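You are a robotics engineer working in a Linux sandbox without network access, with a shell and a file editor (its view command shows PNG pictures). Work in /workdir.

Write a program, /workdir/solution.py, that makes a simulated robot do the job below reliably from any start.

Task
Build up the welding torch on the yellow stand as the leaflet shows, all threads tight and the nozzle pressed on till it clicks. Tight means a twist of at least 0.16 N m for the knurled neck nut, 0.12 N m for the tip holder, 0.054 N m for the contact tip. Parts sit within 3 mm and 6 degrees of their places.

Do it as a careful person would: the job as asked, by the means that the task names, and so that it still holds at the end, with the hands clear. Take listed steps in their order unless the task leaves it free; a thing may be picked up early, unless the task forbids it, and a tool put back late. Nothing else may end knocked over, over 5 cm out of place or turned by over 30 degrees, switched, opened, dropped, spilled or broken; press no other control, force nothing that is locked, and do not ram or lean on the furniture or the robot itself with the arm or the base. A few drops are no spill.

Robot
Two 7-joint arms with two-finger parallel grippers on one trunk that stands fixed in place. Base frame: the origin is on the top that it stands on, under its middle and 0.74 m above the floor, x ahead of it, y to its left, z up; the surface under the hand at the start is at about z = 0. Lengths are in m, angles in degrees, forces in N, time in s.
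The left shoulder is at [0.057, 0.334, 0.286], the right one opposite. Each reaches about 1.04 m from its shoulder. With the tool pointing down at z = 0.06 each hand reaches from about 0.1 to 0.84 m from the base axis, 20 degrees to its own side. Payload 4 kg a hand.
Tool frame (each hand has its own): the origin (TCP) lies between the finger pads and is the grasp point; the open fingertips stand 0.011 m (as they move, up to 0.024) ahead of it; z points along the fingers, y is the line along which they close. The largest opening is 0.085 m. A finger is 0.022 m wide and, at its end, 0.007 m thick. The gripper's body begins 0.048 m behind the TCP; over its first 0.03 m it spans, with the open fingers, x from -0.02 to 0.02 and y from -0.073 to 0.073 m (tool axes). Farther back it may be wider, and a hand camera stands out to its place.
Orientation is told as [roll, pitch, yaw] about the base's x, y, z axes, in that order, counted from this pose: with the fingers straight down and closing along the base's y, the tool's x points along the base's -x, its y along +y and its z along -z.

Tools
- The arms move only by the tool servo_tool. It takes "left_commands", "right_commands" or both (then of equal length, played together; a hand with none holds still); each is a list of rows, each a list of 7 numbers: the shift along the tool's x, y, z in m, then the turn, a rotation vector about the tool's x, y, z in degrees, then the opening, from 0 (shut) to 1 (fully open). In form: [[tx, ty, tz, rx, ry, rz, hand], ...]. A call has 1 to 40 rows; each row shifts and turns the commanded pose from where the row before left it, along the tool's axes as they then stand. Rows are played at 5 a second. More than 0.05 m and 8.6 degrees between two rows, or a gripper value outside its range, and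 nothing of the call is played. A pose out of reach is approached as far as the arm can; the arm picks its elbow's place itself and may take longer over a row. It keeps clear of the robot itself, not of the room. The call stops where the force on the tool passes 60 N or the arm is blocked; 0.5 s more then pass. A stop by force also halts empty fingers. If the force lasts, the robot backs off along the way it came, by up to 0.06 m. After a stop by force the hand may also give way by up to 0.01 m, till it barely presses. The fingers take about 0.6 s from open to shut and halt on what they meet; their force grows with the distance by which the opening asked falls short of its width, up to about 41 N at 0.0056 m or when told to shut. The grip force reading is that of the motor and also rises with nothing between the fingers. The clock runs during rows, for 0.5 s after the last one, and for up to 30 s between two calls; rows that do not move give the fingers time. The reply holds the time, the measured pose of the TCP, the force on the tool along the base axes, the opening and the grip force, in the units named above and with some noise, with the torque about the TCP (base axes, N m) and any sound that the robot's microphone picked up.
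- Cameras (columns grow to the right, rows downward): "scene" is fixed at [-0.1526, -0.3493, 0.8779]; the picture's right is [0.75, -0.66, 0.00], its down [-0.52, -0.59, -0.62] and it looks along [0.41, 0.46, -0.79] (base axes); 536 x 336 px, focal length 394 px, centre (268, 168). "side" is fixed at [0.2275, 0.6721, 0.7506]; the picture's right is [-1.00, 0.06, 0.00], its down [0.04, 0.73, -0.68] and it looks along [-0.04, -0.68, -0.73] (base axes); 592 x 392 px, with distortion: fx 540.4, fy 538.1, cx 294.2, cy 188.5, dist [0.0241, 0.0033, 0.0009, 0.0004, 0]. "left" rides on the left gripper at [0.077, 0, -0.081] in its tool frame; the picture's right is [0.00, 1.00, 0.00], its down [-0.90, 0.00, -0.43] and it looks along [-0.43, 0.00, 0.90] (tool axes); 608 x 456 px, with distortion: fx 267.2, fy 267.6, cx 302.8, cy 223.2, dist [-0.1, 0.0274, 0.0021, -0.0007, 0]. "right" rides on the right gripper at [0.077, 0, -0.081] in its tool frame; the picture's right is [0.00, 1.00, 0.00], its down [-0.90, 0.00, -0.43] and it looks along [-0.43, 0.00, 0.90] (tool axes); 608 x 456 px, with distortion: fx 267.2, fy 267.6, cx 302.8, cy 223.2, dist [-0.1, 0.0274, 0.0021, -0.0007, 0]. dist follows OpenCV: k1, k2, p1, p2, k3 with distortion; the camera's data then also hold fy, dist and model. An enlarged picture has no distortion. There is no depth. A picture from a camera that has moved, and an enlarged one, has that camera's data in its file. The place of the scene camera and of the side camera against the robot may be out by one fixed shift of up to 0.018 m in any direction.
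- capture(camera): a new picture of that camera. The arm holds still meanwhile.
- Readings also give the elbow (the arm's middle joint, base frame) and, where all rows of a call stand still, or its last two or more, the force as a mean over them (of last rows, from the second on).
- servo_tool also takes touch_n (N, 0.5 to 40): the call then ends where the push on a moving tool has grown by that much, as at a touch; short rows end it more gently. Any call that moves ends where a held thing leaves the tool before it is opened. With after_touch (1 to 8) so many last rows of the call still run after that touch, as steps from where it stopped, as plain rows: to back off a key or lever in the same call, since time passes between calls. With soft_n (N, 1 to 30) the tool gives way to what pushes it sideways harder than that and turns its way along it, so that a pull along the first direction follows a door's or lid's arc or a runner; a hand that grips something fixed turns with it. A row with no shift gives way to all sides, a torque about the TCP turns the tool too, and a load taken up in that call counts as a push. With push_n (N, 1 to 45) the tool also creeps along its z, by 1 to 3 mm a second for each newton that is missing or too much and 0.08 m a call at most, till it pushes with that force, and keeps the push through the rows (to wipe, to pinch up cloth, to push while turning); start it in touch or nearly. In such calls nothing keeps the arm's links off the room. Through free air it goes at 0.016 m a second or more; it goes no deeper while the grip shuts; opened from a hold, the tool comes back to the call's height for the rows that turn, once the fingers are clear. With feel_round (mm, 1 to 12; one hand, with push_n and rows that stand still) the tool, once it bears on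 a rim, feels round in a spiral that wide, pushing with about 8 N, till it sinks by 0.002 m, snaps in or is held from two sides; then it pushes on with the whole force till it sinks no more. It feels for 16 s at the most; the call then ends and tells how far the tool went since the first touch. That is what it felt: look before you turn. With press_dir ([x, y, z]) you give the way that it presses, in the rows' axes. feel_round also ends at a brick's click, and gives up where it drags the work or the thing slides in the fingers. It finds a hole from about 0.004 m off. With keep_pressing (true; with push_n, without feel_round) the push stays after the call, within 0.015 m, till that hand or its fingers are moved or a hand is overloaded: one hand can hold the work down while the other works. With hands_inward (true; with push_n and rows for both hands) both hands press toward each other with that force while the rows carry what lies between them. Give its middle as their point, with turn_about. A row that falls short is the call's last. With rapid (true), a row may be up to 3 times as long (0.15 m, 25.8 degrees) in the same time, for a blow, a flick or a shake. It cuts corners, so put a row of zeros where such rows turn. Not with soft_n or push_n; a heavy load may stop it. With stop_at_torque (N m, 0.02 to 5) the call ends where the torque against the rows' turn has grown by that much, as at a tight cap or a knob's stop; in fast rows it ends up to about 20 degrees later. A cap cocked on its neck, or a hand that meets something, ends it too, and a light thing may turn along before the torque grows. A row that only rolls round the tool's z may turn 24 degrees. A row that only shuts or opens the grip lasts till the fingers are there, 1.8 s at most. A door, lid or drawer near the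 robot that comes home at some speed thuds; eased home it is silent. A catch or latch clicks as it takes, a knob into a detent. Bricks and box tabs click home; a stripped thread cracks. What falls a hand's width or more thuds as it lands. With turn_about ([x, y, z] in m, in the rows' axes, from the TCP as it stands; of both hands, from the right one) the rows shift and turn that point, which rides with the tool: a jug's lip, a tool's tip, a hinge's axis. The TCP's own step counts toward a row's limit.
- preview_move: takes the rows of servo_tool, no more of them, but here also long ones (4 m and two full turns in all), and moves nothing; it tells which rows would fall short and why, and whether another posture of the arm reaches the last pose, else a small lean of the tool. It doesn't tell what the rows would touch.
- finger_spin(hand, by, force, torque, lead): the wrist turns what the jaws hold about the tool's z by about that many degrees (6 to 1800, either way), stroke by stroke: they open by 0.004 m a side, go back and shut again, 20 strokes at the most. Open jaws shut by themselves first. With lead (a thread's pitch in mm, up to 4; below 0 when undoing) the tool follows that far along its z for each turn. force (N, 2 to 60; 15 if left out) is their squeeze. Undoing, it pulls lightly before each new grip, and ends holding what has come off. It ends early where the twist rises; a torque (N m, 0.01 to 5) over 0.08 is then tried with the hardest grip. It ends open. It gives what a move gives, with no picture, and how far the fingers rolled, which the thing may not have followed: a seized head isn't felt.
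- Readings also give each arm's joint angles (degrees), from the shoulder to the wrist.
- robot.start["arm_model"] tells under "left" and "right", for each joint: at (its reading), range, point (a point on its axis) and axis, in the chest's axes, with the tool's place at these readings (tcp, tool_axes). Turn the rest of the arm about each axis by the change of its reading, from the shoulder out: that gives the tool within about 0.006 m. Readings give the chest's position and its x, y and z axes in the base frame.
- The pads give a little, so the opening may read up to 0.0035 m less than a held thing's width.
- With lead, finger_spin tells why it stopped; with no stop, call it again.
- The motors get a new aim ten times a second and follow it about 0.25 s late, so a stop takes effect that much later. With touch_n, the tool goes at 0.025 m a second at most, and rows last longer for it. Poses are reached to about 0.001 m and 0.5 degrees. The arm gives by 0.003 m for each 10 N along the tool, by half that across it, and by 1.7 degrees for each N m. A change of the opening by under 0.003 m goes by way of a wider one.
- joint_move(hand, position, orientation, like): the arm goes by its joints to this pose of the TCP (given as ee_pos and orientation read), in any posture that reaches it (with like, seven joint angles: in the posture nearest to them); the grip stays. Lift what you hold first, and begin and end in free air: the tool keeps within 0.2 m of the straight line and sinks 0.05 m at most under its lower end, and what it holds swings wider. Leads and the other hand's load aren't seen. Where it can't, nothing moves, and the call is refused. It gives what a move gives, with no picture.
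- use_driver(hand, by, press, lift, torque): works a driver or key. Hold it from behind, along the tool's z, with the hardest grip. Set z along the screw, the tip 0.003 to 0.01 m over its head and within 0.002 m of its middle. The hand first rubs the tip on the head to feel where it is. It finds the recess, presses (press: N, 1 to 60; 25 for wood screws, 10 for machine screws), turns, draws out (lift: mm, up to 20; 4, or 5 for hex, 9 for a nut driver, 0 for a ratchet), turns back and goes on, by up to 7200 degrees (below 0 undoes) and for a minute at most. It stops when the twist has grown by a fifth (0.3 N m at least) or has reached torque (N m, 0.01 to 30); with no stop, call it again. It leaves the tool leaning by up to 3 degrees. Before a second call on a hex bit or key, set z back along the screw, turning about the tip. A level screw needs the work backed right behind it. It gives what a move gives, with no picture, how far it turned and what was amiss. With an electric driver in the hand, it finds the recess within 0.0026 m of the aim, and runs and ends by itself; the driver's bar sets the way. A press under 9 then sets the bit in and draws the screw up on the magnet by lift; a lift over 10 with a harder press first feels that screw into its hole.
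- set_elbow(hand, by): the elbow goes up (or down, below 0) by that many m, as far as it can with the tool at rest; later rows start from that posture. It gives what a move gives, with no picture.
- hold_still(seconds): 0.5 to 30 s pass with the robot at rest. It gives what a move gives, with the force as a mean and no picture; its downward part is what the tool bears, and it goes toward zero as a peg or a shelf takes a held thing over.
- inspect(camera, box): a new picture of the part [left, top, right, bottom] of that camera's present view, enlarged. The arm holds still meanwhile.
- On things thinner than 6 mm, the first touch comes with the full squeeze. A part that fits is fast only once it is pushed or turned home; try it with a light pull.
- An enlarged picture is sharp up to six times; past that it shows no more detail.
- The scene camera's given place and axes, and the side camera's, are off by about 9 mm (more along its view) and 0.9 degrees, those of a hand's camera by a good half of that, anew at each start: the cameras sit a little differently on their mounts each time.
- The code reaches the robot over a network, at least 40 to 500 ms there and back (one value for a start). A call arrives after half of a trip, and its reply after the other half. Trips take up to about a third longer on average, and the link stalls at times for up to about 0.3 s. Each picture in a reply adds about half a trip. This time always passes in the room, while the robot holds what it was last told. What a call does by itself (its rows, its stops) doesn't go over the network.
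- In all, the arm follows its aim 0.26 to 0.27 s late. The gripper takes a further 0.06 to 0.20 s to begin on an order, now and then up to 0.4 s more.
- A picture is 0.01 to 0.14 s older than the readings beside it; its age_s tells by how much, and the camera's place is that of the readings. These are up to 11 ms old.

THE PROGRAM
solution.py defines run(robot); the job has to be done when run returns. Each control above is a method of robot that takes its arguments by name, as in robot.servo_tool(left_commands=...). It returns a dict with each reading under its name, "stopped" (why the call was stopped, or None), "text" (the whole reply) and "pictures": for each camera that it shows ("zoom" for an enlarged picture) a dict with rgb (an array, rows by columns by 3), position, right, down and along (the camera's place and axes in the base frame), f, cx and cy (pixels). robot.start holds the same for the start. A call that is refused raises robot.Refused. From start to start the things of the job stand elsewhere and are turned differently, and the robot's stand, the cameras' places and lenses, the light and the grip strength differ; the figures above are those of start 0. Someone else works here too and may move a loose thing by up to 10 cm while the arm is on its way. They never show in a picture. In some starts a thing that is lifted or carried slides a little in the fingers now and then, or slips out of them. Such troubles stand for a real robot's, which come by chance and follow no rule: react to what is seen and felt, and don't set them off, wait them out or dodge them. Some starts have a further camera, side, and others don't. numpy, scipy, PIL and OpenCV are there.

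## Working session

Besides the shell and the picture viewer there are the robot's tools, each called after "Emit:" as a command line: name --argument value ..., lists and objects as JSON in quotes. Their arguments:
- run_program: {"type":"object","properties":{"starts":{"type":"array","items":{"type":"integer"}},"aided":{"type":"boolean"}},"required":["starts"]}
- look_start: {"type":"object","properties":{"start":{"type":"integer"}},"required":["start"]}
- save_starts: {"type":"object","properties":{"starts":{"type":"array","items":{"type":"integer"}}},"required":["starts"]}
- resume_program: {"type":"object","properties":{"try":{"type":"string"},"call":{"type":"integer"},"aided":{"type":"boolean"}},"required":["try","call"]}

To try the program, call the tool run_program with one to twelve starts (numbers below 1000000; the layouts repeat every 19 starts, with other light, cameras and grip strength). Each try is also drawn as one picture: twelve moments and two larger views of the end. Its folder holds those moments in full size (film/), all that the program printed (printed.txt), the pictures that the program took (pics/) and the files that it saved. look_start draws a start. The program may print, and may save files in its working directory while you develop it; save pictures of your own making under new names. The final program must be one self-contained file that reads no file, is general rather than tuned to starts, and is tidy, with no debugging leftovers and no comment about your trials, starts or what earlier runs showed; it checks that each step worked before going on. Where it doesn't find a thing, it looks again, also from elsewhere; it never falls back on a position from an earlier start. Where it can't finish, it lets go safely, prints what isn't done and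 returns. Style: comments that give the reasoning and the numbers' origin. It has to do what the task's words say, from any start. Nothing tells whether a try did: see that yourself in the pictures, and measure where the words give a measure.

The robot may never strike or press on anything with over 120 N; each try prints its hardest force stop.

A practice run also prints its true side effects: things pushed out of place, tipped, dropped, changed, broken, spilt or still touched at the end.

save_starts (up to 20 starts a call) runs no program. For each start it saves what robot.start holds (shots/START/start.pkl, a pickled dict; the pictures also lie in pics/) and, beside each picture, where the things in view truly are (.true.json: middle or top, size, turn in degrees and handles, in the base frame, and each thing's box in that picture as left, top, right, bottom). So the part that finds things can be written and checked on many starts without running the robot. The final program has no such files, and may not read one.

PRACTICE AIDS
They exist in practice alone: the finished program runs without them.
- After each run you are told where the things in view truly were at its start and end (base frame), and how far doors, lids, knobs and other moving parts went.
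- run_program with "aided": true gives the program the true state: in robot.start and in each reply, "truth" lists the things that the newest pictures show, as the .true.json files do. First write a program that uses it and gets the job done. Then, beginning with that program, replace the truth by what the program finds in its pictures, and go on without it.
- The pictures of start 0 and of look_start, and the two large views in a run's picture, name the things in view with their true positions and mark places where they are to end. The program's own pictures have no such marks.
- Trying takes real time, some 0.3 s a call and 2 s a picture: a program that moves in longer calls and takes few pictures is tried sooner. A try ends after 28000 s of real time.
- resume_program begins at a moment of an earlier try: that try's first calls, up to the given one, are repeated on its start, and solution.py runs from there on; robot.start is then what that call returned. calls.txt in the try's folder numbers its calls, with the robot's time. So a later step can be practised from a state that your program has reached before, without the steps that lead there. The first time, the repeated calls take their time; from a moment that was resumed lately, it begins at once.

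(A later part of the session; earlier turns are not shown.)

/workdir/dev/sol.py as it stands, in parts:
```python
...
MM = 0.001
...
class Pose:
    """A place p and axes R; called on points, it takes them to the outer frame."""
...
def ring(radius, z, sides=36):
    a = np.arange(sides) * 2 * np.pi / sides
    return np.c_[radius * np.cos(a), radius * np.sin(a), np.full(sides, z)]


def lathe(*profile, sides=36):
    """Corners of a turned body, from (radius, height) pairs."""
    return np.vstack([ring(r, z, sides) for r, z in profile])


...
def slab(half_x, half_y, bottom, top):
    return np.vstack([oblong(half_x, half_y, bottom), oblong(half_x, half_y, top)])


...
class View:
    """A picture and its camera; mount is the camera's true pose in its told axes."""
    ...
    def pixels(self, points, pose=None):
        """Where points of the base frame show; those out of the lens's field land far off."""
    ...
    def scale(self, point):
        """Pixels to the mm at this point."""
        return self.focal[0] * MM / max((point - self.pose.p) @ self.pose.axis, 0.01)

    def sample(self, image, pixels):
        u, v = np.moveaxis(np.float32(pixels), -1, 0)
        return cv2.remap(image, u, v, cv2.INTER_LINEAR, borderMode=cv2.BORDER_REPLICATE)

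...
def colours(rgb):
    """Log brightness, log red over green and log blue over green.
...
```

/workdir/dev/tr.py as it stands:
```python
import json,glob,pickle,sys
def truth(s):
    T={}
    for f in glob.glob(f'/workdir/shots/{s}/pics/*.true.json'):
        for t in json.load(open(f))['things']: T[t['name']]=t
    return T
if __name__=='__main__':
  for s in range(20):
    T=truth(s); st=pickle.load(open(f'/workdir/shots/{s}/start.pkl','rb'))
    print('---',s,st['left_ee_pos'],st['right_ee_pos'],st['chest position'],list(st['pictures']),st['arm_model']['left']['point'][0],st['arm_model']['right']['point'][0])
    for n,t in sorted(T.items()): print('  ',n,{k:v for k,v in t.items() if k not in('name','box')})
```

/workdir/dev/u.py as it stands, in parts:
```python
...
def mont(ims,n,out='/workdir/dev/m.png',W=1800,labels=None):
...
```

Emit:
resume_program --try "015_start2" --call 407 --aided true

```text
start 2: the program ran to its end; ended at 950 s after 29 calls; force stops 0; side effects: none; picture: runs/016_start2/film.png
truly, at the start (base frame, m): torch neck middle [0.689, -0.104, 0.065], turned 7.0 degrees; insulator middle [0.282, -0.137, 0.007], turned -116.0 degrees; gas diffuser middle [0.224, -0.041, 0.007], turned 152.0 degrees; knurled neck nut middle [0.202, -0.266, 0.01], turned -85.0 degrees; tip holder middle [0.612, 0.046, 0.014], turned 160.0 degrees; contact tip middle [0.445, -0.145, 0.026], turned -161.0 degrees; gas nozzle middle [0.287, -0.074, 0.034], turned -143.0 degrees; leaflet middle [0.506, 0.246, 0.133], turned -11.0 degrees; nylon block middle [0.659, -0.108, 0.012], turned 7.0 degrees
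truly, at the end (base frame, m): torch neck middle [0.44, -0.11, 0.138], turned -2.0 degrees; insulator middle [0.44, -0.11, 0.179], turned -119.0 degrees; gas diffuser middle [0.44, -0.11, 0.205], turned 153.0 degrees; knurled neck nut middle [0.44, -0.11, 0.098], turned -126.0 degrees; tip holder middle [0.44, -0.11, 0.2], turned 146.0 degrees; contact tip middle [0.44, -0.11, 0.224], turned -155.0 degrees; gas nozzle middle [0.44, -0.11, 0.208], turned -145.0 degrees; nylon block middle [0.659, -0.108, 0.012], turned 7.0 degrees; leaflet middle [0.506, 0.246, 0.133], turned -11.0 degrees
 0.2231] [-0.76, -0.95, 13.12] [] ['stopped', 'text', 'time', 'chest position', 'chest axes', 'truth', 'pictures']
[ 0.4393 -0.1094  0.2229] [-1.92, -1.64, 17.14] [] ['stopped', 'text', 'time', 'chest position', 'chest axes', 'truth', 'pictures']
[ 0.4386 -0.1097  0.215 ] [0.83, -0.57, 5.11] [] ['stopped', 'text', 'time', 'chest position', 'chest axes', 'truth', 'pictures']
   TRUTH [('gas nozzle', [0.438, -0.11, 0.213], -145.0, 3, [0.179, 0.248])]
[ 0.439  -0.1096  0.2148] [0.74, -0.93, 9.13] [] ['stopped', 'text', 'time', 'chest position', 'chest axes', 'truth', 'pictures']
[ 0.4392 -0.1096  0.214 ] [0.18, -1.29, 10.85] [] ['stopped', 'text', 'time', 'chest position', 'chest axes', 'truth', 'pictures']
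[ 0.4391 -0.1091  0.2107] [0.62, -0.56, 9.47] ['heard: snap'] ['stopped', 'text', 'time', 'chest position', 'chest axes', 'heard', 'truth', 'pictures']
   TRUTH [('gas nozzle', [0.438, -0.109, 0.209], -145.0, 3, [0.175, 0.243])]
[ 0.4394 -0.1094  0.2103] [0.73, -0.87, 12.75] [] ['stopped', 'text', 'time', 'chest position', 'chest axes', 'truth', 'pictures']
[ 0.4398 -0.1093  0.2096] [0.29, -1.42, 13.96] [] ['stopped', 'text', 'time', 'chest position', 'chest axes', 'truth', 'pictures']
[ 0.44   -0.1092  0.2084] [-0.12, -1.53, 15.76] [] ['stopped', 'text', 'time', 'chest position', 'chest axes', 'truth', 'pictures']
   TRUTH [('gas nozzle', [0.44, -0.109, 0.208], -145.0, 0, [0.175, 0.242])]
[ 0.4402 -0.1093  0.2083] [-1.26, -1.6, 18.86] [] ['stopped', 'text', 'time', 'chest position', 'chest axes', 'truth', 'pictures']
[ 0.4406 -0.1094  0.2037] [1.17, -0.27, 15.51] [] ['stopped', 'text', 'time', 'chest position', 'chest axes', 'truth', 'pictures']
   TRUTH [('gas nozzle', [0.44, -0.109, 0.208], -145.0, 0, [0.175, 0.242])]
fingers [ 0.4403 -0.1094  0.2036] [-0.1, 0.5, -160.0] F [ 0.3  0.4 -0.3] T [0.0, -0.01, -0.03] w 0.0506 gf 0.0 sw -17 q7 7.6 t 945.9 []
go err [-1.6 -1.2 -7.8] [ 0.439  -0.1106  0.2659] [0.0, 0.2, -160.0] F [ 0.6  0.8 -0.3] T [0.02, -0.02, 0.0] w 0.0506 gf 0.1 sw -15 q7 4.3 t 947.2 []
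TRUTH [('torch neck', [0.44, -0.11, 0.138], -2.0, 0, [0.083, 0.193]), ('insulator', [0.44, -0.11, 0.179], -119.0, 0, [0.172, 0.186]), ('gas diffuser', [0.44, -0.11, 0.205], 153.0, 0, [0.198, 0.212]), ('knurled neck nut', [0.44, -0.11, 0.098], -126.0, 0, [0.088, 0.107]), ('tip holder', [0.44, -0.11, 0.2], 146.0, 0, [0.186, 0.214]), ('contact tip', [0.44, -0.11, 0.224], -155.0, 0, [0.208, 0.24]), ('gas nozzle', [0.44, -0.11, 0.208], -145.0, 0, [0.175, 0.242])]
```

```bash
cd /workdir; head -14 runs/016_start2/printed.txt | cut -c1-230
```

```text
go err [ -2.1  -0.7 -10.6] [ 0.437  -0.1102  0.2274] [0.1, 0.0, -160.0] F [ 1.4  0.4 -0.7] T [-0.05, -0.02, 0.01] w 0.0262 gf 31.8 sw -17 q7 6.5 t 915.4 []
   TRUTH [('gas nozzle', [0.438, -0.11, 0.223], -145.0, 2, [0.189, 0.257])]
go err [ 1.3  0.  26.2] [ 0.4383 -0.1102  0.2236] [0.1, 0.0, -160.1] F [0.7 0.  0.3] T [0.01, -0.01, -0.01] w 0.0262 gf 32.2 sw -18 q7 6.6 t 917.4 ["stopped in row 3 (right hand): the force on the tool changed by as much as was as
   TRUTH [('gas nozzle', [0.438, -0.11, 0.22], -145.0, 1, [0.186, 0.253])]
[ 0.4385 -0.11    0.2235] [0.1, -0.4, 3.61] [] ['stopped', 'text', 'time', 'chest position', 'chest axes', 'truth', 'pictures']
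[ 0.4383 -0.1098  0.2234] [0.38, -0.48, 5.71] [] ['stopped', 'text', 'time', 'chest position', 'chest axes', 'truth', 'pictures']
[ 0.439  -0.1095  0.2232] [-0.64, -1.15, 10.96] [] ['stopped', 'text', 'time', 'chest position', 'chest axes', 'truth', 'pictures']
   TRUTH [('gas nozzle', [0.439, -0.109, 0.219], -145.0, 1, [0.186, 0.253])]
[ 0.4391 -0.1094  0.2231] [-0.76, -0.95, 13.12] [] ['stopped', 'text', 'time', 'chest position', 'chest axes', 'truth', 'pictures']
[ 0.4393 -0.1094  0.2229] [-1.92, -1.64, 17.14] [] ['stopped', 'text', 'time', 'chest position', 'chest axes', 'truth', 'pictures']
[ 0.4386 -0.1097  0.215 ] [0.83, -0.57, 5.11] [] ['stopped', 'text', 'time', 'chest position', 'chest axes', 'truth', 'pictures']
   TRUTH [('gas nozzle', [0.438, -0.11, 0.213], -145.0, 3, [0.179, 0.248])]
[ 0.439  -0.1096  0.2148] [0.74, -0.93, 9.13] [] ['stopped', 'text', 'time', 'chest position', 'chest axes', 'truth', 'pictures']
[ 0.4392 -0.1096  0.214 ] [0.18, -1.29, 10.85] [] ['stopped', 'text', 'time', 'chest position', 'chest axes', 'truth', 'pictures']
```

```bash
cd /workdir/dev; python3 - <<'E'
from u import *
from tr import truth
for s in range(19):
    st=pickle.load(open(f'/workdir/shots/{s}/start.pkl','rb'))
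    print(s,st['left_ee_pos'],st['left_joint angles'],st['right_ee_pos'],st['right_joint angles'],np.round(st['pictures']['scene']['position'],2),np.round(st['pictures'].get('side',{}).get('position',[0]),2))
L=pickle.load(open('/workdir/runs/012_start2/log.pkl','rb'))
for k in ('wide','zoom'): print({a:b for a,b in L[0][k].items() if a!='rgb'})
E
cat meas.py
```

```text
0 [0.4069, 0.2138, 0.3751] [-36.2, 22.3, -79.5, 84.8, 21.9, 90.8, 137.9] [0.4161, -0.1959, 0.3496] [-25.5, 18.5, -62.9, 86.9, 16.5, 84.6, 142.3] [-0.15 -0.35  0.88] [0.23 0.67 0.75]
1 [0.4545, -0.0702, 0.3789] [48.7, 37.2, 9.5, 40.6, -5.8, 102.6, 137.6] [0.4471, -0.5755, 0.3296] [-11.9, 21.6, 31.3, 78.0, -11.1, 83.5, -137.3] [ 0.15 -0.93  0.74] [0.62 0.88 0.93]
2 [0.4428, 0.1246, 0.3037] [7.3, 20.5, -29.8, 84.9, 10.3, 77.3, 142.2] [0.4091, -0.2098, 0.3488] [-33.7, 20.7, -73.3, 88.7, 19.9, 85.3, 139.8] [ 0.78 -0.51  0.78] [-0.08 -0.24  0.78]
3 [0.5427, -0.0313, 0.323] [37.8, 43.8, 3.4, 38.4, -2.4, 97.9, 144.3] [0.4256, -0.4587, 0.3885] [25.6, 13.8, 59.8, 81.8, -11.9, 91.1, -146.8] [-0.11  0.5   0.86] [0.57 0.27 0.97]
4 [0.46, -0.0065, 0.3697] [34.2, 30.5, -11.9, 54.6, 6.0, 95.4, 136.1] [0.4365, -0.4499, 0.3709] [28.7, 16.4, 63.8, 83.7, -14.7, 88.9, -145.6] [-0.35  0.71  1.04] [ 0.3  -0.69  0.86]
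5 [0.368, 0.0787, 0.3419] [23.2, 13.1, -20.4, 86.1, 4.6, 81.6, 136.2] [0.3917, -0.2413, 0.3791] [-47.1, 20.8, -86.3, 87.6, 20.8, 90.8, 141.4] [ 1.04 -0.51  0.64] [ 1.6  -0.8   1.04]
6 [0.5433, -0.0118, 0.2794] [21.7, 45.3, -35.3, 50.1, 24.3, 90.3, 131.9] [0.4137, -0.5619, 0.2927] [-13.2, 17.3, 27.4, 90.1, -8.2, 74.6, -138.3] [-0.02 -1.05  1.04] [0.63 0.44 0.77]
7 [0.4593, 0.0211, 0.3887] [32.5, 27.7, -9.9, 55.5, 4.6, 97.1, 139.3] [0.3338, -0.3162, 0.3822] [92.7, -24.1, 60.0, 99.2, 20.8, 93.1, 146.2] [-0.4  -0.39  0.7 ] [ 0.49 -0.73  0.66]
8 [0.4537, 0.0743, 0.3852] [21.2, 23.0, -19.6, 64.5, 7.6, 93.6, 141.1] [0.373, -0.2688, 0.3348] [119.5, -31.7, 73.0, 101.5, 30.2, 88.9, 130.1] [ 1.24 -0.56  1.08] [0.04 0.07 0.84]
9 [0.456, 0.0595, 0.3824] [22.4, 24.7, -20.7, 62.7, 8.5, 94.0, 139.3] [0.5011, -0.4867, 0.3299] [11.5, 26.4, 51.1, 76.4, -20.3, 86.5, -142.2] [ 1.16 -0.62  0.61] [ 1.73 -0.97  0.96]
10 [0.4529, 0.0804, 0.3393] [21.2, 22.4, -17.4, 73.6, 6.6, 85.0, 142.1] [0.4586, -0.292, 0.355] [-42.9, 31.3, -82.0, 82.5, 31.0, 92.2, 143.6] [ 1.04 -0.85  0.96] [-0.24 -0.38  0.74]
11 [0.3686, 0.0759, 0.3384] [28.4, 12.9, -13.9, 86.4, 3.1, 81.0, 137.5] [0.409, -0.2105, 0.382] [-31.0, 17.0, -67.3, 83.3, 15.7, 89.9, 144.5] [ 1.03 -0.29  0.8 ] [-0.07 -0.41  0.8 ]
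12 [0.4583, -0.0358, 0.3884] [37.0, 34.3, -13.5, 44.7, 7.7, 101.6, 133.4] [0.3962, -0.4859, 0.3595] [9.8, 8.7, 41.8, 89.3, -5.9, 84.3, -147.8] [-0.23  0.45  0.74] [ 0.27 -0.72  0.84]
13 [0.4579, 0.0432, 0.3627] [28.5, 25.4, -12.5, 64.2, 5.3, 90.9, 140.3] [0.4678, -0.4509, 0.3492] [22.4, 20.6, 57.3, 81.9, -17.2, 86.8, -145.8] [ 1.19 -0.3   0.64] [ 1.81 -0.39  1.05]
14 [0.4529, 0.079, 0.386] [23.0, 22.2, -15.5, 65.1, 5.8, 93.4, 142.9] [0.4733, -0.2668, 0.3148] [-32.1, 26.5, -62.6, 85.8, 23.5, 82.0, 148.7] [ 1.33 -0.55  1.05] [1.   0.2  0.86]
15 [0.4793, 0.256, 0.3384] [-27.1, 24.8, -57.3, 80.8, 20.8, 85.5, 150.6] [0.3628, -0.1, 0.3883] [21.9, 9.9, -18.8, 81.1, 3.2, 89.4, 139.6] [ 0.33 -0.6   0.77] [-0.3   0.69  1.01]
16 [0.4581, -0.0407, 0.3885] [44.0, 34.1, 3.0, 44.2, -1.7, 101.8, 138.1] [0.3782, -0.5001, 0.3205] [-0.1, 7.7, 32.8, 96.8, -4.3, 76.8, -146.4] [0.37 0.88 0.78] [-0.89 -1.02  0.98]
17 [0.5054, 0.3712, 0.2844] [29.0, 25.2, 52.2, 87.2, -20.2, 77.5, -155.0] [0.3757, -0.017, 0.3649] [47.0, 18.0, 3.6, 74.1, -1.1, 87.9, 136.4] [1.54 0.58 0.82] [-0.05  0.98  0.89]
18 [0.4513, 0.0893, 0.3153] [17.8, 22.3, -20.7, 78.6, 7.8, 80.5, 141.6] [0.3537, -0.2938, 0.3529] [111.2, -32.2, 65.6, 101.6, 29.0, 92.6, 132.0] [ 1.08 -0.33  0.91] [ 1.92 -0.56  1.  ]
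{'position': array([ 0.4367, -0.3084,  0.1472]), 'right': array([-0.9986,  0.0531,  0.0023]), 'down': array([0.0319, 0.5651, 0.8245]), 'along': array([ 0.0425,  0.8233, -0.5659]), 'f': 267.2, 'cx': 302.8, 'cy': 223.2, 'fy': 267.6, 'dist': array([-0.1   ,  0.0274,  0.0021, -0.0007,  0.    ]), 'model': 'radial', 'age_s': 0.048}
{'position': array([ 0.4368, -0.3084,  0.1474]), 'right': array([-0.9986,  0.0532,  0.0016]), 'down': array([0.0313, 0.5654, 0.8243]), 'along': array([ 0.0429,  0.8231, -0.5662]), 'f': 1588.0, 'cx': 305.5, 'cy': 288.5, 'age_s': 0.048}
from u import *
from sol import *
import sol
def shape_fit(views,mk,par,free,pose,dofs,mount=None,reaches=(8,5,3,2,2),first=30,screens=()):
    """fit with free shape parameters (dev only); mount given -> fitted too"""
    par=dict(par); fm=mount is not None
    for it,reach in enumerate(reaches):
        S=mk(par); data=[]
        D=[]
        from scipy.spatial import cKDTree
        for k in free:
            p2=dict(par);p2[k]+=0.002; S2=mk(p2); D.append((cKDTree(np.c_[S2.points,np.abs(S2.tangents)*1e-3]),S2.points))
        for v in views:
            if fm: v.pose=v.told@mount
            e=Edges(v,S,pose,screens); sh=e.best_shift(first) if it==0 and first else 0
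            t,w=e.match(reach,sh)
            J=[]
            for tr,P in D:
                d=(P[cKDTree(P).query(e.points)[1]]-e.points)/0.002; d[norm(d,axis=1)>0.003]=0; J.append(d)
            data.append((v,e,t,w,np.array(J).reshape(len(free),len(t),3)))
        nd=len(dofs);nf=len(free)
        def res(x):
            s=np.zeros(6);s[dofs]=x[:nd];P=pose.nudged(s);out=[]
            for v,e,t,w,J in data:
                pts=e.points+np.tensordot(x[nd:nd+nf],J,1)
                out.append(w*np.sum((v.pixels(P(pts),v.told@mount.nudged(x[nd+nf:]) if fm else None)-t)*e.normals,1))
            return np.concatenate(out+[0.05*x])
        r=least_squares(res,np.zeros(nd+nf+6*fm),loss='cauchy',f_scale=max(0.5,reach/4))
        s=np.zeros(6);s[dofs]=r.x[:nd];pose=pose.nudged(s)
        for k,d in zip(free,r.x[nd:]): par[k]+=d
        if fm: mount=mount.nudged(r.x[nd+nf:])
    print('med res',np.median(np.abs(r.fun[r.fun!=0])),'pose',pose.p*1e3,np.degrees(rotvec(pose.R)),{k:round(float(v),2) for k,v in par.items()})
    if fm:
        print('mount',mount.p*1e3,np.degrees(rotvec(mount.R)))
        for v in views: v.pose=v.told@mount
    return par,pose,mount
def mkstand(p):
    g=p.get
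    B=[slab(g('px'),g('py'),g('z0'),g('pz')),slab(g('bx'),g('by'),g('pz'),g('bz')),lathe((g('cr'),g('bz')),(g('cr'),g('cz')),(g('cr2'),g('cz2'))),lathe((g('tr'),g('cz2')),(g('tr'),g('tz1')),(g('tr2'),g('tz'))),
       (lathe((g('qr'),g('by')),(g('qr'),g('ql')))[:,[0,2,1]]+[0,0,g('qz')])]
    B+=[lathe((g('hr'),g('pz')),(g('hr'),g('hz')),sides=6)[:,[1,0,2]]+c for c in oblong(g('hx'),g('hy'),0)]
    return Shape(B,[oblong(g('sx'),g('sy'),g('tz'))],1.53)
if __name__=='__main__':
    L=pickle.load(open('../runs/004_start2/log.pkl','rb'))
    V=[View(l['zoom']) for l in L[:14]]
    par=dict(z0=0,px=60,py=45,pz=10,bx=30,by=26,bz=44,cr=19,cz=78,cr2=16,cz2=81,tr=12,tz1=97,tr2=11.4,tz=98,qr=8,ql=55,qz=27,hr=5.8,hz=14,hx=48,hy=33,sx=7,sy=5)
    pose=Pose([0.438,-0.108,0])
    par,pose,m=shape_fit(V,mkstand,par,[],pose,[0,1,5],Pose(),(12,8),40)
    par,pose,m=shape_fit(V,mkstand,par,list(par),pose,[0,1,5],m,(15,10,8,5,3,2,2),0)
    S=mkstand(par)
    mont([overlay(V[i],Edges(V[i],S,pose)) for i in (0,2,5,8,12,13)],3,W=1900)
    pickle.dump((par,pose,m),open('stand2.pkl','wb'))
```

```bash
cd /workdir/dev; python3 - <<'E'
from u import *
L=pickle.load(open('/workdir/runs/006_start2/log.pkl','rb'))
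print([(i,l['tag'],l['hand']) for i,l in enumerate(L)])
print([ {k:v for k,v in l.items() if k not in('zoom','wide')} for l in L if 'grip' in l['tag']])
mont([l['zoom']['rgb'] for l in L if 'grip' in l['tag']],2)
E
cat t4.py | head -20; grep -n "jm\|go err" ../runs/006_start2/printed.txt | head -8 | cut -c1-250
```

```text
def arc(B,deg,c,dz=0,step=8,**k):
    n=int(np.ceil(abs(deg)/step)); ax=B.aR.T@Z
    rows=[[*(ax*dz/n),*(ax*deg/n),B.grip]]*n
    r=B.servo(rows,turn_about=(B.aR.T@(c-B.ap)).tolist(),**k); B.show(f'arc {deg}',r)
    Q=rz(np.radians(deg)); B.ap=c+Q@(B.ap-c)+Z*dz; B.aR=Q@B.aR
    if r['stopped']: B.sync()
    return r
def run(robot):
    A=Arm2(robot,'right');B=Arm2(robot,'left')
    pic=robot.capture(camera='side')['pictures']['side']
    p=np.array([0.4,-0.3,0.2]); v=pic['position']-p-[0,0,0.05]; v/=np.linalg.norm(v)
    z=-Z+v*v[2]; z/=np.linalg.norm(z)
    for R,w in ((np.c_[np.cross(v,z),v,z],0.045),(np.c_[-v,np.cross(z,-v),z],0.045),(np.c_[-v,np.cross(z,-v),z],0.012)):
        A.jm(p,R); A.fingers(w)
        LOG.append(dict(tag='grip',p=A.p,R=A.R,w=A.w,zoom=zoomfix(robot,pic,'side',p-z*0.1,1.9)['pictures']['zoom']))
    save()
    A.jm([0.45,-0.55,0.4],down(180))
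    N=np.array([0.2019,-0.266,0.0]);R=tilt(255,-38)
    off=Z*0.0095-R[:,2]*ext(0.038)+R[:,2]*np.array([1,1,0])*0.008
    B.jm(N+off+Z*0.25,R); B.fingers(0.06); B.dz(-0.2); shot(B,N+Z*0.01,4,'nut'); B.dz(-0.05,step=0.01,touch_n=5)
1:right jm [ 0.4 -0.3  0.2] err [ 0.  -0.3  0.2] [0.1 0.2 0.2] like [  0.  46.   0.  77.  -6. 105. -96.] q [1.2, 46.2, 2.1, 76.4, -6.2, 105.3, -94.9] t 65.1 None []
3:right jm [ 0.4 -0.3  0.2] err [ 0.   0.4 -0.2] [ 0.2 -0.   0. ] like [  0.  46.   0.  77.  -6. 105.  -6.] q [-0.2, 46.2, -0.4, 76.6, -5.3, 104.9, -6.2] t 72.2 None []
5:right jm [ 0.4 -0.3  0.2] err [ 0.   0.4 -0.2] [ 0.1 -0.   0.1] like [  0.  46.   0.  77.  -6. 105.  -6.] q [-0.2, 46.2, -0.4, 76.6, -5.4, 104.9, -6.2] t 74.9 None []
7:right jm [ 0.45 -0.55  0.4 ] err [-0.8  0.   0.5] [0.1 0.  0.1] like [-29.  19.   0.  67.   0.  95.  29.] q [-28.3, 18.5, 2.2, 66.9, -0.8, 94.7, 30.4] t 79.8 None []
8:left jm [ 0.2043 -0.2572  0.2775] err [0.1 0.2 0. ] [-0.1 -0.1 -0. ] like [  64.   24.    0.   94.  -40.   38. -112.] q [63.5, 23.9, -0.8, 94.6, -40.2, 38.0, -111.9] t 85.8 None []
10:go err [-1.  -0.3  0.2] [ 0.2033 -0.2575  0.0777] [0.2, -38.2, -105.3] q7 -73.6 F [ 0.5 -0.3 -0.2] T [-0.01, -0.01, 0.0] w 0.0603 gf 0.0 t 89.1 None []
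11:go err [-0.8 -0.2 -0.1] [ 0.2035 -0.2574  0.0274] [0.1, -38.2, -105.1] q7 -70.5 F [ 0.2 -0.9  0.6] T [-0.05, 0.02, 0.0] w 0.0603 gf 0.1 t 93.1 None []
14:go err [-0.3 -0.1  1. ] [ 0.204  -0.2573  0.2485] [0.1, -38.1, -105.2] q7 -106.2 F [ 0.8  0.  -0.3] T [0.01, -0.03, 0.03] w 0.0369 gf 31.0 t 98.0 None []Traceback (most recent call last):
  File "<stdin>", line 3, in <module>
KeyError: 'hand'
```

View /workdir/dev/m.png

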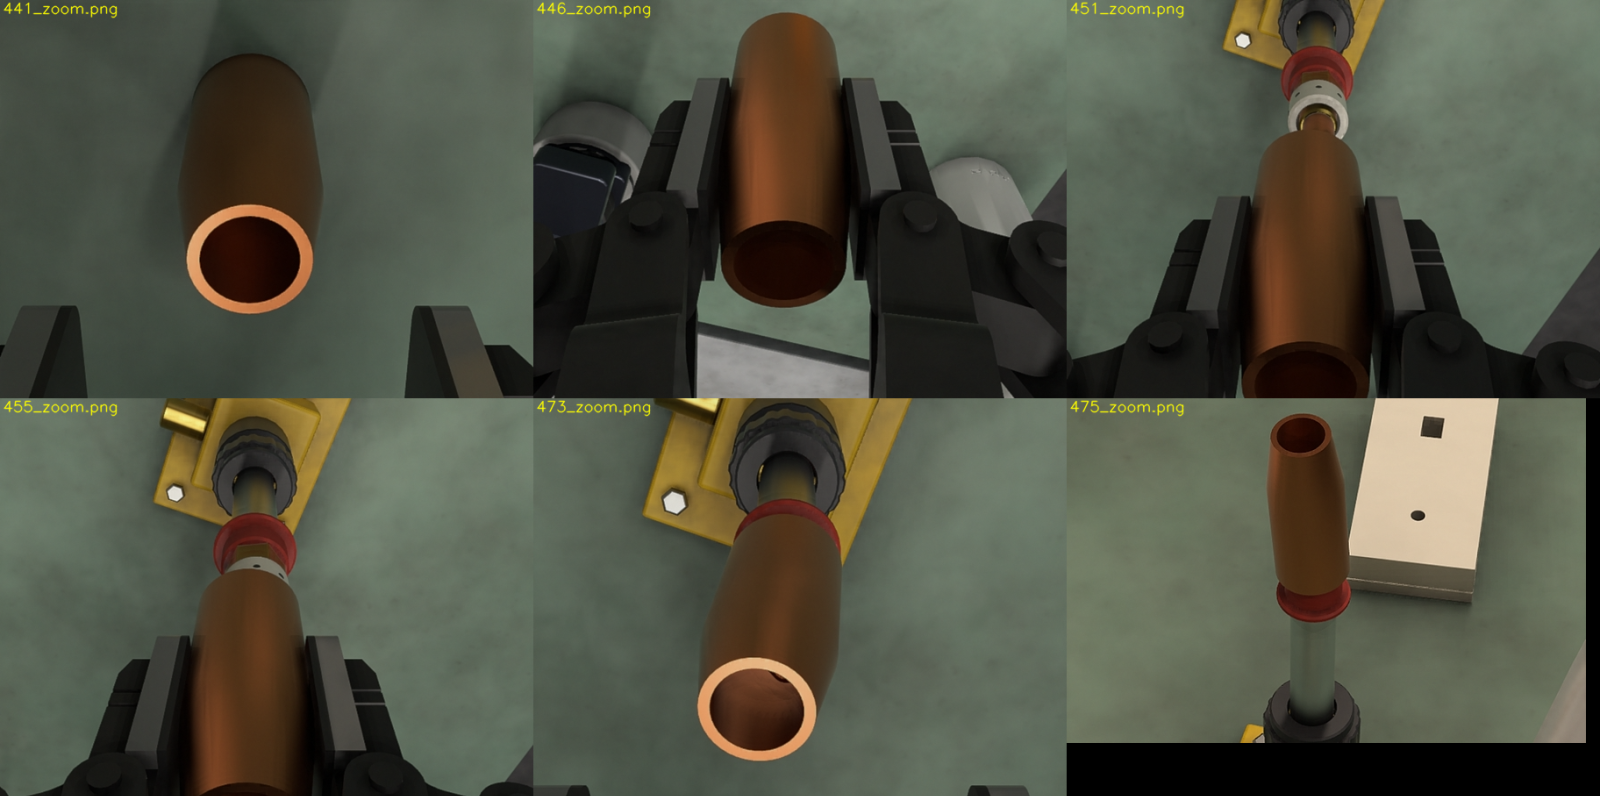

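```bash
cd /workdir/dev; python3 - <<'E'
from u import *
from sol import *
L=[l for l in pickle.load(open('/workdir/runs/006_start2/log.pkl','rb')) if l['tag']=='grip']
ims=[]
for i,l in enumerate(L):
    v=View(l['zoom']); T=Pose(l['p'],l['R'])
    a,z=np.meshgrid(np.arange(-120,120,0.4),np.arange(-300,50,0.4))
    P=np.stack([a,0*a,z] if i==0 else [0*a,a,z],-1)*MM
    im=v.sample(v.rgb,v.pixels(T(P))); im=np.uint8(255*(im/255.)**0.55)
    for g in range(-120,120,20): im[:,int((g+120)/.4)]=(0,255,255) if g==0 else (im[:,int((g+120)/.4)]//2+[0,0,120])
    for g in range(-300,50,20): im[int((g+300)/.4)]=(0,255,255) if g%100==0 else im[int((g+300)/.4)]//2+[0,0,120]
    ims.append(im)
mont(ims,3)
E
```

```text
(no output)
```

View /workdir/dev/m.png

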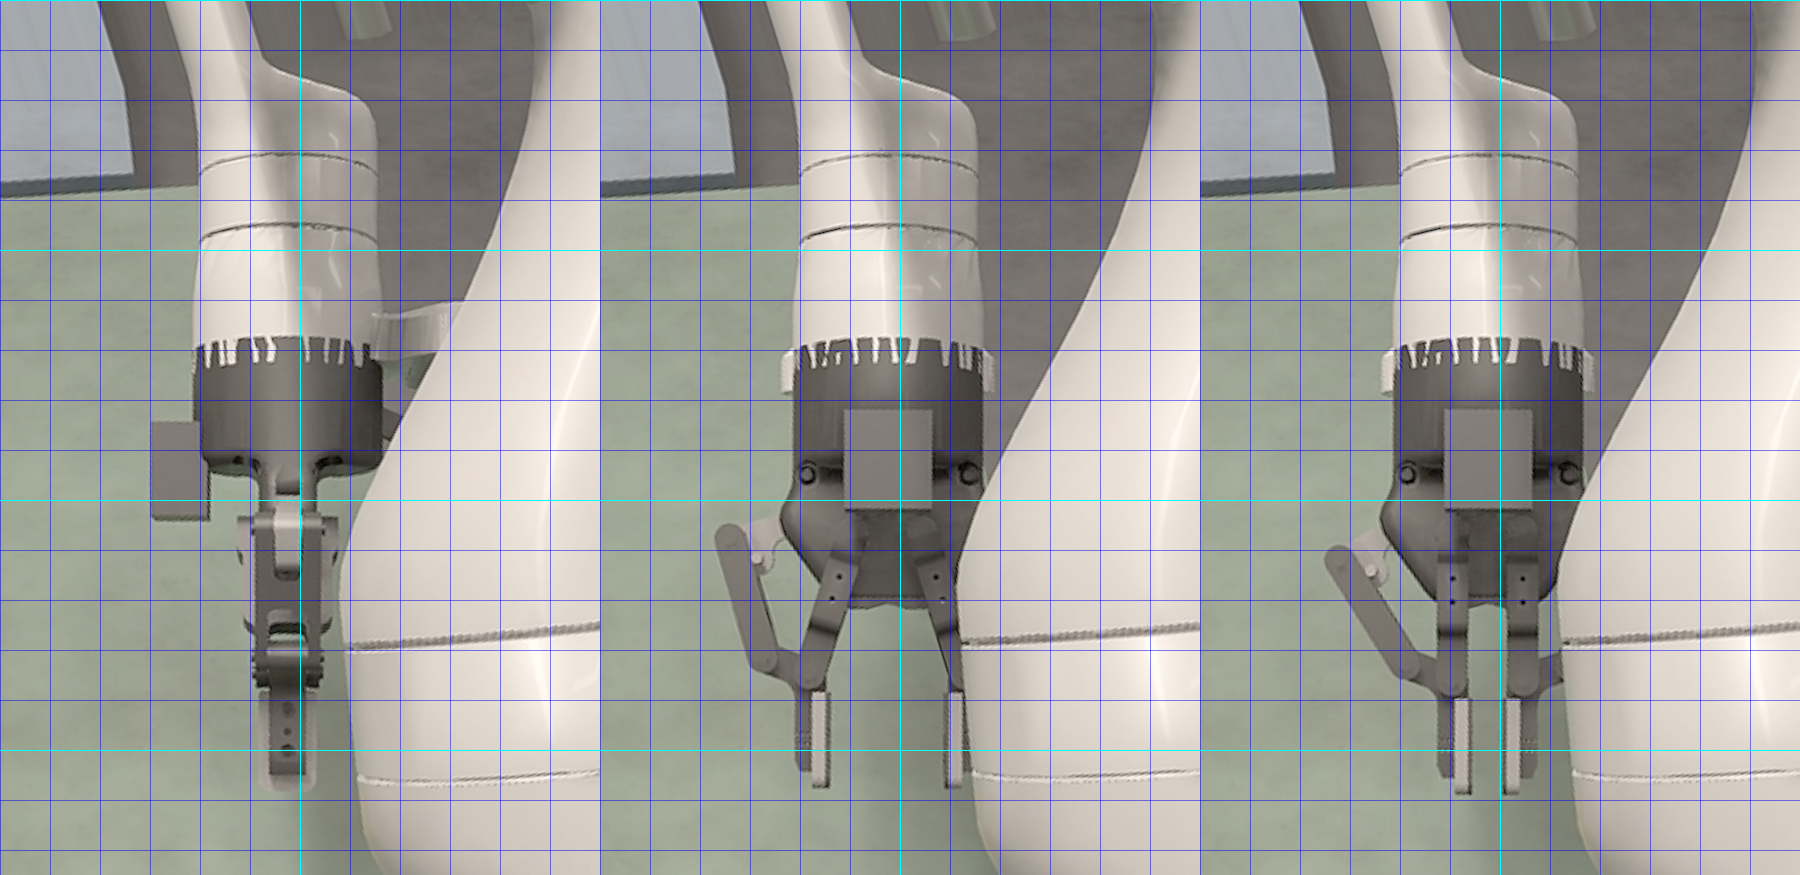

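```bash
cd /workdir/dev; python3 - <<'E'
from u import *
from sol import *
from tr import truth
ims=[]
def crop(v,P,r,shapes):
    c=v.pixels(np.array(P)); k=200/(r*1000*v.scale(np.array(P)))
    M=np.array([[k,0,200-k*c[0]],[0,k,200-k*c[1]]]); im=cv2.warpAffine(v.rgb,M,(400,400),flags=cv2.INTER_CUBIC); im=np.uint8(255*(im/255.)**0.7)
    for b in shapes:
        px=v.pixels(b)*k+M[:,2]; cv2.polylines(im,[cv2.convexHull(np.int32(px))],True,(0,255,255),1)
    return im
for s,cam in ((0,'scene'),(0,'side'),(3,'scene'),(3,'side'),(4,'scene'),(4,'side'),(5,'scene'),(6,'scene'),(6,'side'),(7,'side'),(12,'side'),(16,'scene')):
    st=pickle.load(open(f'/workdir/shots/{s}/start.pkl','rb')); v=View(st['pictures'][cam])
    ims.append(crop(v,[0,0,0.1],0.22,[lathe((45,0),(45,35))*MM,(slab(75,25,70,90)+[-25,0,0])*MM,np.vstack([ring(15,90)+[-10,0,0],ring(15,700)+[-290,0,0]])*MM]))
mont(ims,4)
E
```

```text
(no output)
```

View /workdir/dev/m.png

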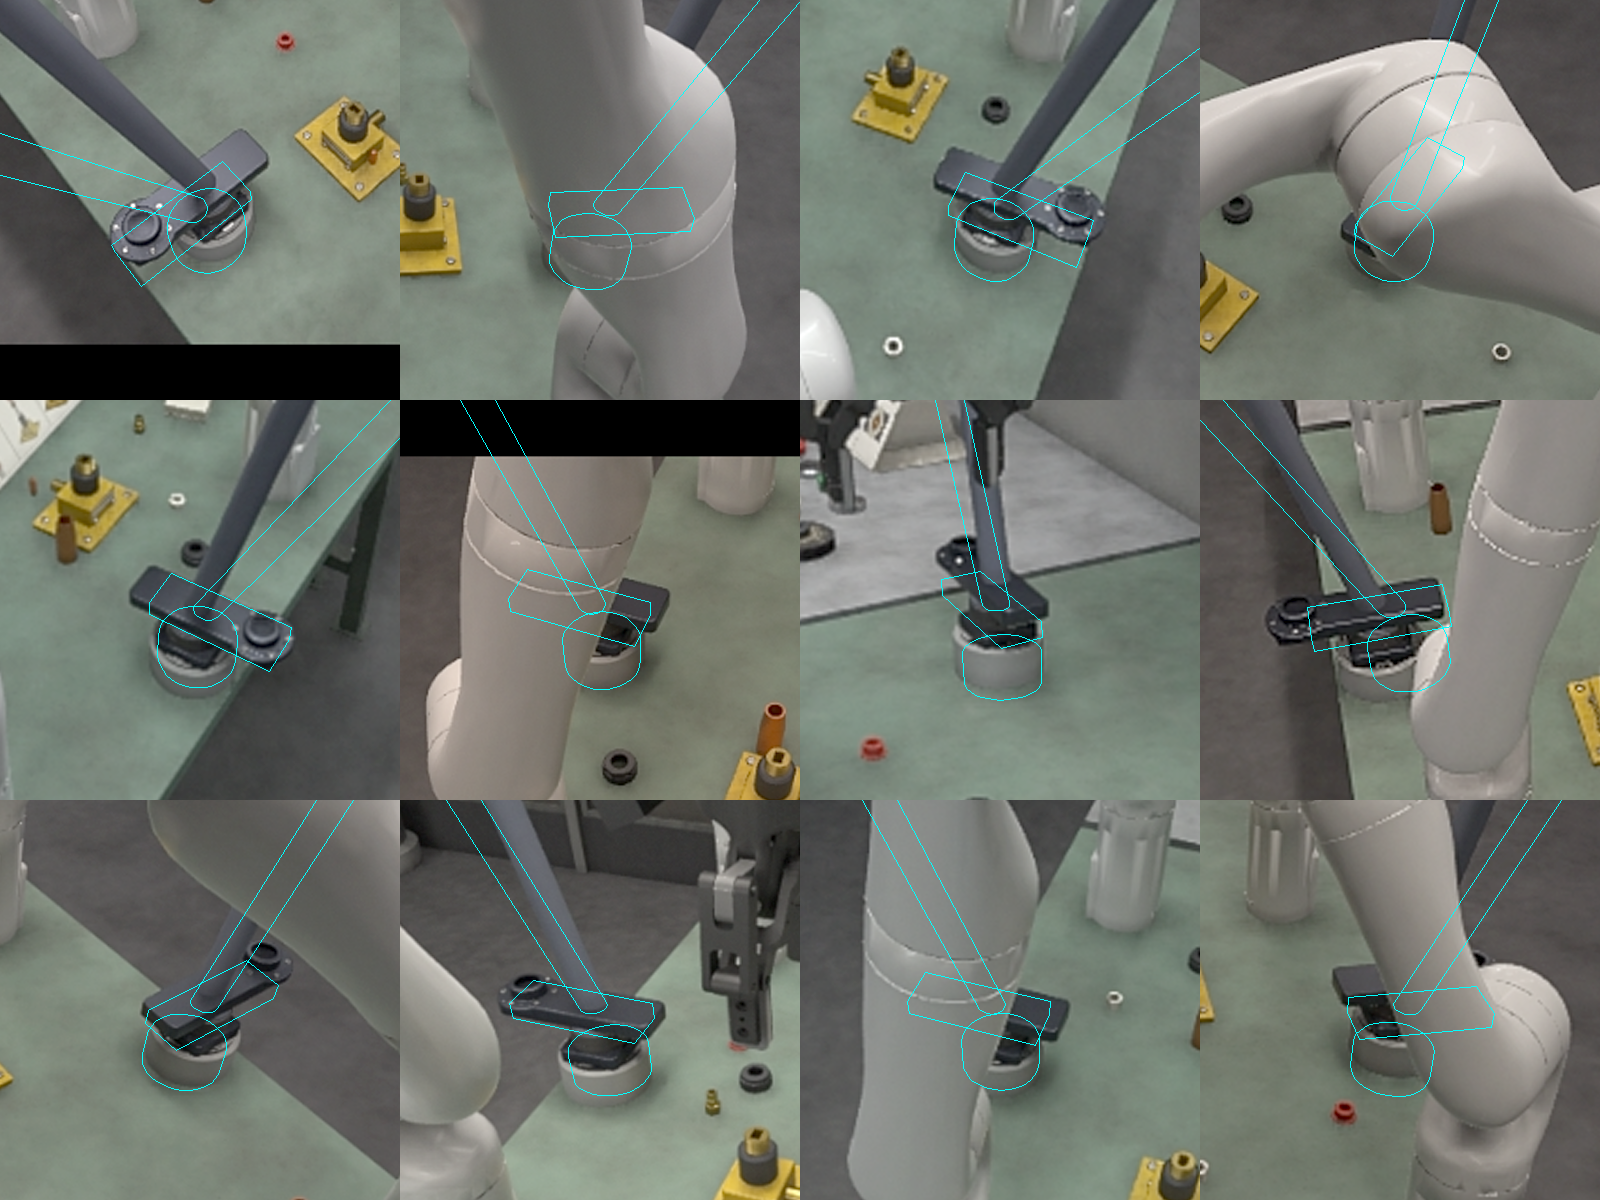

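```bash
cd /workdir/dev; python3 - <<'E'
from u import *
from sol import *
for s in range(20):
    st=pickle.load(open(f'/workdir/shots/{s}/start.pkl','rb')); o=[]
    for cam,p in st['pictures'].items():
        c=colours(p['rgb']).reshape(-1,3); g=(2*c[:,1]+c[:,2]<-0.2)&(c[:,1]<0)
        o.append(f"{np.median(c[g],0).round(2)} {g.mean():.2f}")
    print(s,' '.join(o))
E
```

```text
0 [ 4.68 -0.11 -0.12] 0.30 [ 4.63 -0.14 -0.12] 0.50 [ 4.68 -0.1  -0.1 ] 0.38 [ 4.64 -0.11 -0.12] 0.39
1 [ 4.59 -0.13 -0.12] 0.35 [ 4.46 -0.11 -0.12] 0.42 [ 4.51 -0.12 -0.13] 0.42 [ 4.66 -0.12 -0.13] 0.41
2 [ 4.6  -0.12 -0.11] 0.53 [ 4.6  -0.11 -0.14] 0.44 [ 4.77 -0.08 -0.16] 0.39 [ 4.71 -0.06 -0.19] 0.42
3 [ 4.61 -0.15 -0.12] 0.26 [ 4.62 -0.1  -0.13] 0.37 [ 4.52 -0.1  -0.16] 0.38 [ 4.56 -0.08 -0.13] 0.37
4 [ 4.62 -0.16 -0.12] 0.27 [ 4.54 -0.12 -0.11] 0.34 [ 4.5  -0.1  -0.13] 0.41 [ 4.62 -0.04 -0.19] 0.35
5 [ 4.73 -0.14 -0.12] 0.40 [ 4.9  -0.08 -0.16] 0.39 [ 4.79 -0.14 -0.12] 0.48 [ 4.67 -0.11 -0.17] 0.28
6 [ 4.53 -0.09 -0.16] 0.27 [ 4.58 -0.06 -0.16] 0.45 [ 4.65 -0.12 -0.14] 0.39 [ 4.64 -0.1  -0.14] 0.55
7 [ 4.63 -0.08 -0.17] 0.30 [ 4.5  -0.09 -0.16] 0.53 [ 4.7  -0.08 -0.15] 0.39 [ 4.81 -0.12 -0.15] 0.43
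8 [ 4.64 -0.12 -0.14] 0.37 [ 4.75 -0.08 -0.16] 0.43 [ 4.81 -0.09 -0.14] 0.41 [ 4.75 -0.08 -0.14] 0.37
9 [ 4.68 -0.15 -0.13] 0.36 [ 4.76 -0.13 -0.11] 0.33 [ 4.85 -0.09 -0.15] 0.37 [ 4.6  -0.14 -0.14] 0.26
10 [ 4.68 -0.13 -0.13] 0.41 [ 4.7  -0.15 -0.11] 0.44 [ 4.79 -0.09 -0.14] 0.40 [ 4.63 -0.05 -0.17] 0.33
11 [ 4.6  -0.12 -0.16] 0.36 [ 4.67 -0.1  -0.14] 0.39 [ 4.67 -0.08 -0.16] 0.42 [ 4.64 -0.08 -0.18] 0.38
12 [ 4.53 -0.11 -0.11] 0.25 [ 4.71 -0.05 -0.15] 0.31 [ 4.61 -0.11 -0.14] 0.44 [ 4.64 -0.14 -0.14] 0.27
13 [ 4.63 -0.15 -0.12] 0.36 [ 4.7  -0.15 -0.1 ] 0.34 [ 4.63 -0.08 -0.12] 0.36 [ 4.64 -0.12 -0.11] 0.26
14 [ 4.72 -0.09 -0.16] 0.37 [ 4.75 -0.13 -0.14] 0.49 [ 4.82 -0.12 -0.1 ] 0.42 [ 4.77 -0.15 -0.11] 0.48
15 [ 4.68 -0.1  -0.13] 0.29 [ 4.6  -0.1  -0.12] 0.48 [ 4.6  -0.12 -0.1 ] 0.38 [ 4.62 -0.12 -0.1 ] 0.35
16 [ 4.47 -0.09 -0.16] 0.30 [ 4.62 -0.05 -0.15] 0.41 [ 4.65 -0.1  -0.14] 0.38 [ 4.54 -0.12 -0.12] 0.22
17 [ 4.86 -0.08 -0.18] 0.31 [ 4.74 -0.06 -0.19] 0.51 [ 4.59 -0.14 -0.11] 0.36 [ 4.7  -0.13 -0.13] 0.29
18 [ 4.64 -0.13 -0.12] 0.31 [ 4.76 -0.14 -0.11] 0.42 [ 4.75 -0.07 -0.15] 0.52 [ 4.72 -0.12 -0.13] 0.24
19 [ 4.66 -0.08 -0.2 ] 0.27 [ 4.58 -0.1  -0.15] 0.47 [ 4.83 -0.06 -0.17] 0.41 [ 4.61 -0.09 -0.14] 0.33
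```

```bash
cd /workdir/dev; mkdir -p old; cp sol.py old/sol_v0.py; cat meas2.py meas3.py | head -60; python3 - <<'E'
from u import *
import sol
par,pose,m=pickle.load(open('stand2.pkl','rb')); print({k:round(float(v),2) for k,v in par.items()},pose.p,m.p)
for r in ('004','005','006','007','008','009','010','012','015','016'):
    try: L=pickle.load(open(glob.glob(f'../runs/{r}*/log.pkl')[0],'rb')); print(r,[(i,l['tag'],l.get('hand','')[:1]) for i,l in enumerate(L)])
    except Exception as e: print(r,e)
E
```

```text
from meas import *
def rslab(hx,hy,b,t,r):
    return np.vstack([oblong(hx,hy,b)]+[oblong(hx-r+r*np.cos(a),hy-r+r*np.cos(a),t-r+r*np.sin(a)) for a in np.radians([0,22.5,45,67.5,90])])
def mkstand(p):
    g=p.get
    B=[rslab(g('px'),g('py'),g('z0'),g('pz'),g('pr')),rslab(g('bx'),g('by'),5,g('bz'),g('br')),lathe((g('cr'),g('bz')),(g('cr'),g('cz')),(g('cr2'),g('cz2'))),lathe((g('tr'),g('cz2')),(g('tr'),g('tz')-0.7),(g('tr2'),g('tz'))),
       (lathe((g('qr'),g('by')),(g('qr'),g('ql')))[:,[0,2,1]]+[0,0,g('qz')])]
    B+=[lathe((g('hr'),g('pz')),(g('hr'),g('hz')),(g('hr')-.8,g('hz')+.7),sides=6)[:,[1,0,2]]+c for c in oblong(g('hx'),g('hy'),0)]
    return Shape(B,[oblong(g('sx'),g('sy'),g('tz'))],1.53)
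if __name__=='__main__':
    L=pickle.load(open('../runs/004_start2/log.pkl','rb'))
    V=[View(l['zoom']) for l in L[:14]]
    _,pose,m=pickle.load(open('stand2.pkl','rb'))
    par=dict(z0=1,px=60,py=45,pz=10,pr=1.5,br=2.5,bx=30,by=26,bz=46,cr=19,cz=78,cr2=16,cz2=81,tr=11.7,tr2=11.3,tz=98,qr=8.5,ql=51.5,qz=28,hr=5.8,hz=13.5,hx=48,hy=33,sx=6.6,sy=4.6)
    par,pose,m=shape_fit(V,mkstand,par,[],pose,[0,1,5],m,(8,5,3),0)
    par,pose,m=shape_fit(V,mkstand,par,list(par),pose,[0,1,5],m,(8,6,5,3,2,2),0)
    S=mkstand(par)
    for v in V: print(Edges(v,S,pose).best_shift(5),round(v.scale(pose.p+[0,0,.09]),1),end='; ')
    mont([overlay(V[i],Edges(V[i],S,pose)) for i in (2,5,12)],3,W=1900)
    pickle.dump((par,pose,m),open('stand2b.pkl','wb'))
from meas import *
from tr import truth
T=truth(2)
_,pose,m=pickle.load(open('stand2.pkl','rb'))
P='../runs/003_start2/pics/%03d_zoom.png'
L=pickle.load(open('../runs/004_start2/log.pkl','rb'))
MK={
'knurled neck nut':(lambda p:Shape([lathe((p['r'],0),(p['r'],p['z1'])),lathe((p['r2'],p['z1']),(p['r2'],p['z2']),(p['r3'],19))],[ring(p['b'],19)]),dict(r=18.5,z1=13,r2=17,z2=18,r3=16,b=9.6),[9,12]),
'insulator':(lambda p:Shape([lathe((p['r'],0),(p['r'],p['z1'])),lathe((p['r2'],p['z1']),(p['r2'],p['z2']),(p['r3'],14))],[ring(p['b'],14)]),dict(r=13.5,z1=2,r2=10.5,z2=13,r3=9.6,b=6.3),[17,20]),
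'gas diffuser':(lambda p:Shape([lathe((p['r2'],0),(p['r2'],p['z2']),(p['r3'],14))],[ring(p['b'],14)]),dict(r2=9.3,z2=13.3,r3=8.6,b=6.7),[25,28]),
'gas nozzle':(lambda p:Shape([lathe((p['r2'],0),(p['r2'],p['z2']),(p['r3'],p['h']))],[ring(p['b'],p['h'])]),dict(r2=13.5,z2=45,r3=9.8,b=7.8,h=67),[33,36]),
'torch neck':(lambda p:Shape([lathe((p['r'],14),(p['r'],p['z1'])),lathe((p['r2'],p['z1']),(p['r2'],p['z2'])),lathe((p['r3'],p['z2']),(p['r3'],p['z3'])),lathe((p['r4'],p['z3']),(p['r4'],109),(p['r5'],110))],[]),dict(r=11,z1=17,r2=8.5,z2=90,r3=5.5,z3=102,r4=4,r5=3),[50,53,55,57]),
}
ims=[]
for n,(mk,par,ids) in MK.items():
    V=[View(loadpic(P%i),m) for i in ids]
    c=T[n]['centre'];pose=Pose([c[0],c[1],T[n]['foot_top_z'][0]])
    print(n,c)
    par,pose,_=shape_fit(V,mk,par,[],pose,[0,1],None,(8,5),25)
    par,pose,_=shape_fit(V,mk,par,list(par),pose,[0,1],None,(8,6,5,3,2,2),0)
    ims+=[overlay(v,Edges(v,mk(par),pose)) for v in V[1:3]]
mont(ims,3)
{'z0': 3.51, 'px': 59.91, 'py': 44.85, 'pz': 8.85, 'bx': 29.53, 'by': 26.57, 'bz': 45.05, 'cr': 18.94, 'cz': 77.46, 'cr2': 15.53, 'cz2': 80.61, 'tr': 11.39, 'tz1': 96.98, 'tr2': 11.36, 'tz': 97.01, 'qr': 8.67, 'ql': 51.45, 'qz': 27.07, 'hr': 5.93, 'hz': 12.52, 'hx': 48.31, 'hy': 33.16, 'sx': 6.61, 'sy': 4.65} [ 0.439  -0.1095  0.    ] [ 0.0013  0.0001 -0.0017]
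004 [(0, 'stand', 'r'), (1, 'socket', 'r'), (2, 'stand', 'r'), (3, 'socket', 'r'), (4, 'stand', 'r'), (5, 'socket', 'r'), (6, 'stand', 'r'), (7, 'socket', 'r'), (8, 'stand', 'r'), (9, 'socket', 'r'), (10, 'stand', 'r'), (11, 'socket', 'r'), (12, 'stand', 'r'), (13, 'socket', 'r'), (14, 'tip holder', 's'), (15, 'tip holder', 's'), (16, 'torch neck', 's'), (17, 'torch neck', 's'), (18, 'knurled neck nut', 's'), (19, 'knurled neck nut', 's'), (20, 'insulator', 's'), (21, 'insulator', 's'), (22, 'gas nozzle', 's'), (23, 'gas nozzle', 's'), (24, 'gas diffuser', 's'), (25, 'gas diffuser', 's'), (26, 'contact tip', 's'), (27, 'contact tip', 's')]
005 [(0, 'neck held', 'r'), (1, 'plug', 'r'), (2, 'hole', 'r'), (3, 'neck on', 'r')]
006 [(0, 'grip', ''), (1, 'grip', ''), (2, 'grip', ''), (3, 'nut', 'l'), (4, 'nut held', 'l'), (5, 'nut held', 'l'), (6, 'nut on', 'l')]
007 [(0, 'nut on', 'l'), (1, 'nut on', 'l')]
008 list index out of range
009 [(0, 'insulator', 'r'), (1, 'insulator held', 'r'), (2, 'ins over', 'r'), (3, 'ins on', 'r'), (4, 'ins done', 'r'), (5, 'holder', 'r'), (6, 'holder held', 'r'), (7, 'holder over', 'r'), (8, 'holder on', 'r')]
010 [(0, 'holder done', 'r'), (1, 'diffuser', 'r'), (2, 'diffuser held', 'r'), (3, 'dif over', 'r'), (4, 'dif on', 'r'), (5, 'dif done', 'r'), (6, 'tip', 'r'), (7, 'tip held', 'r'), (8, 'tip over', 'r'), (9, 'tip on', 'r')]
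012 [(0, 'tip', 'r'), (1, 'tip held', 'r'), (2, 'tip in hand', 'r'), (3, 'tip over', 'r'), (4, 'tip on', 'r'), (5, 'tip left', 'r'), (6, 'tip regrip', 'r')]
015 [(0, 'noz', 'r'), (1, 'noz held', 'r'), (2, 'noz over', 'r'), (3, 'noz on', 'r'), (4, 'noz done', 'r')]
016 [(0, 'noz done', 'r')]
```

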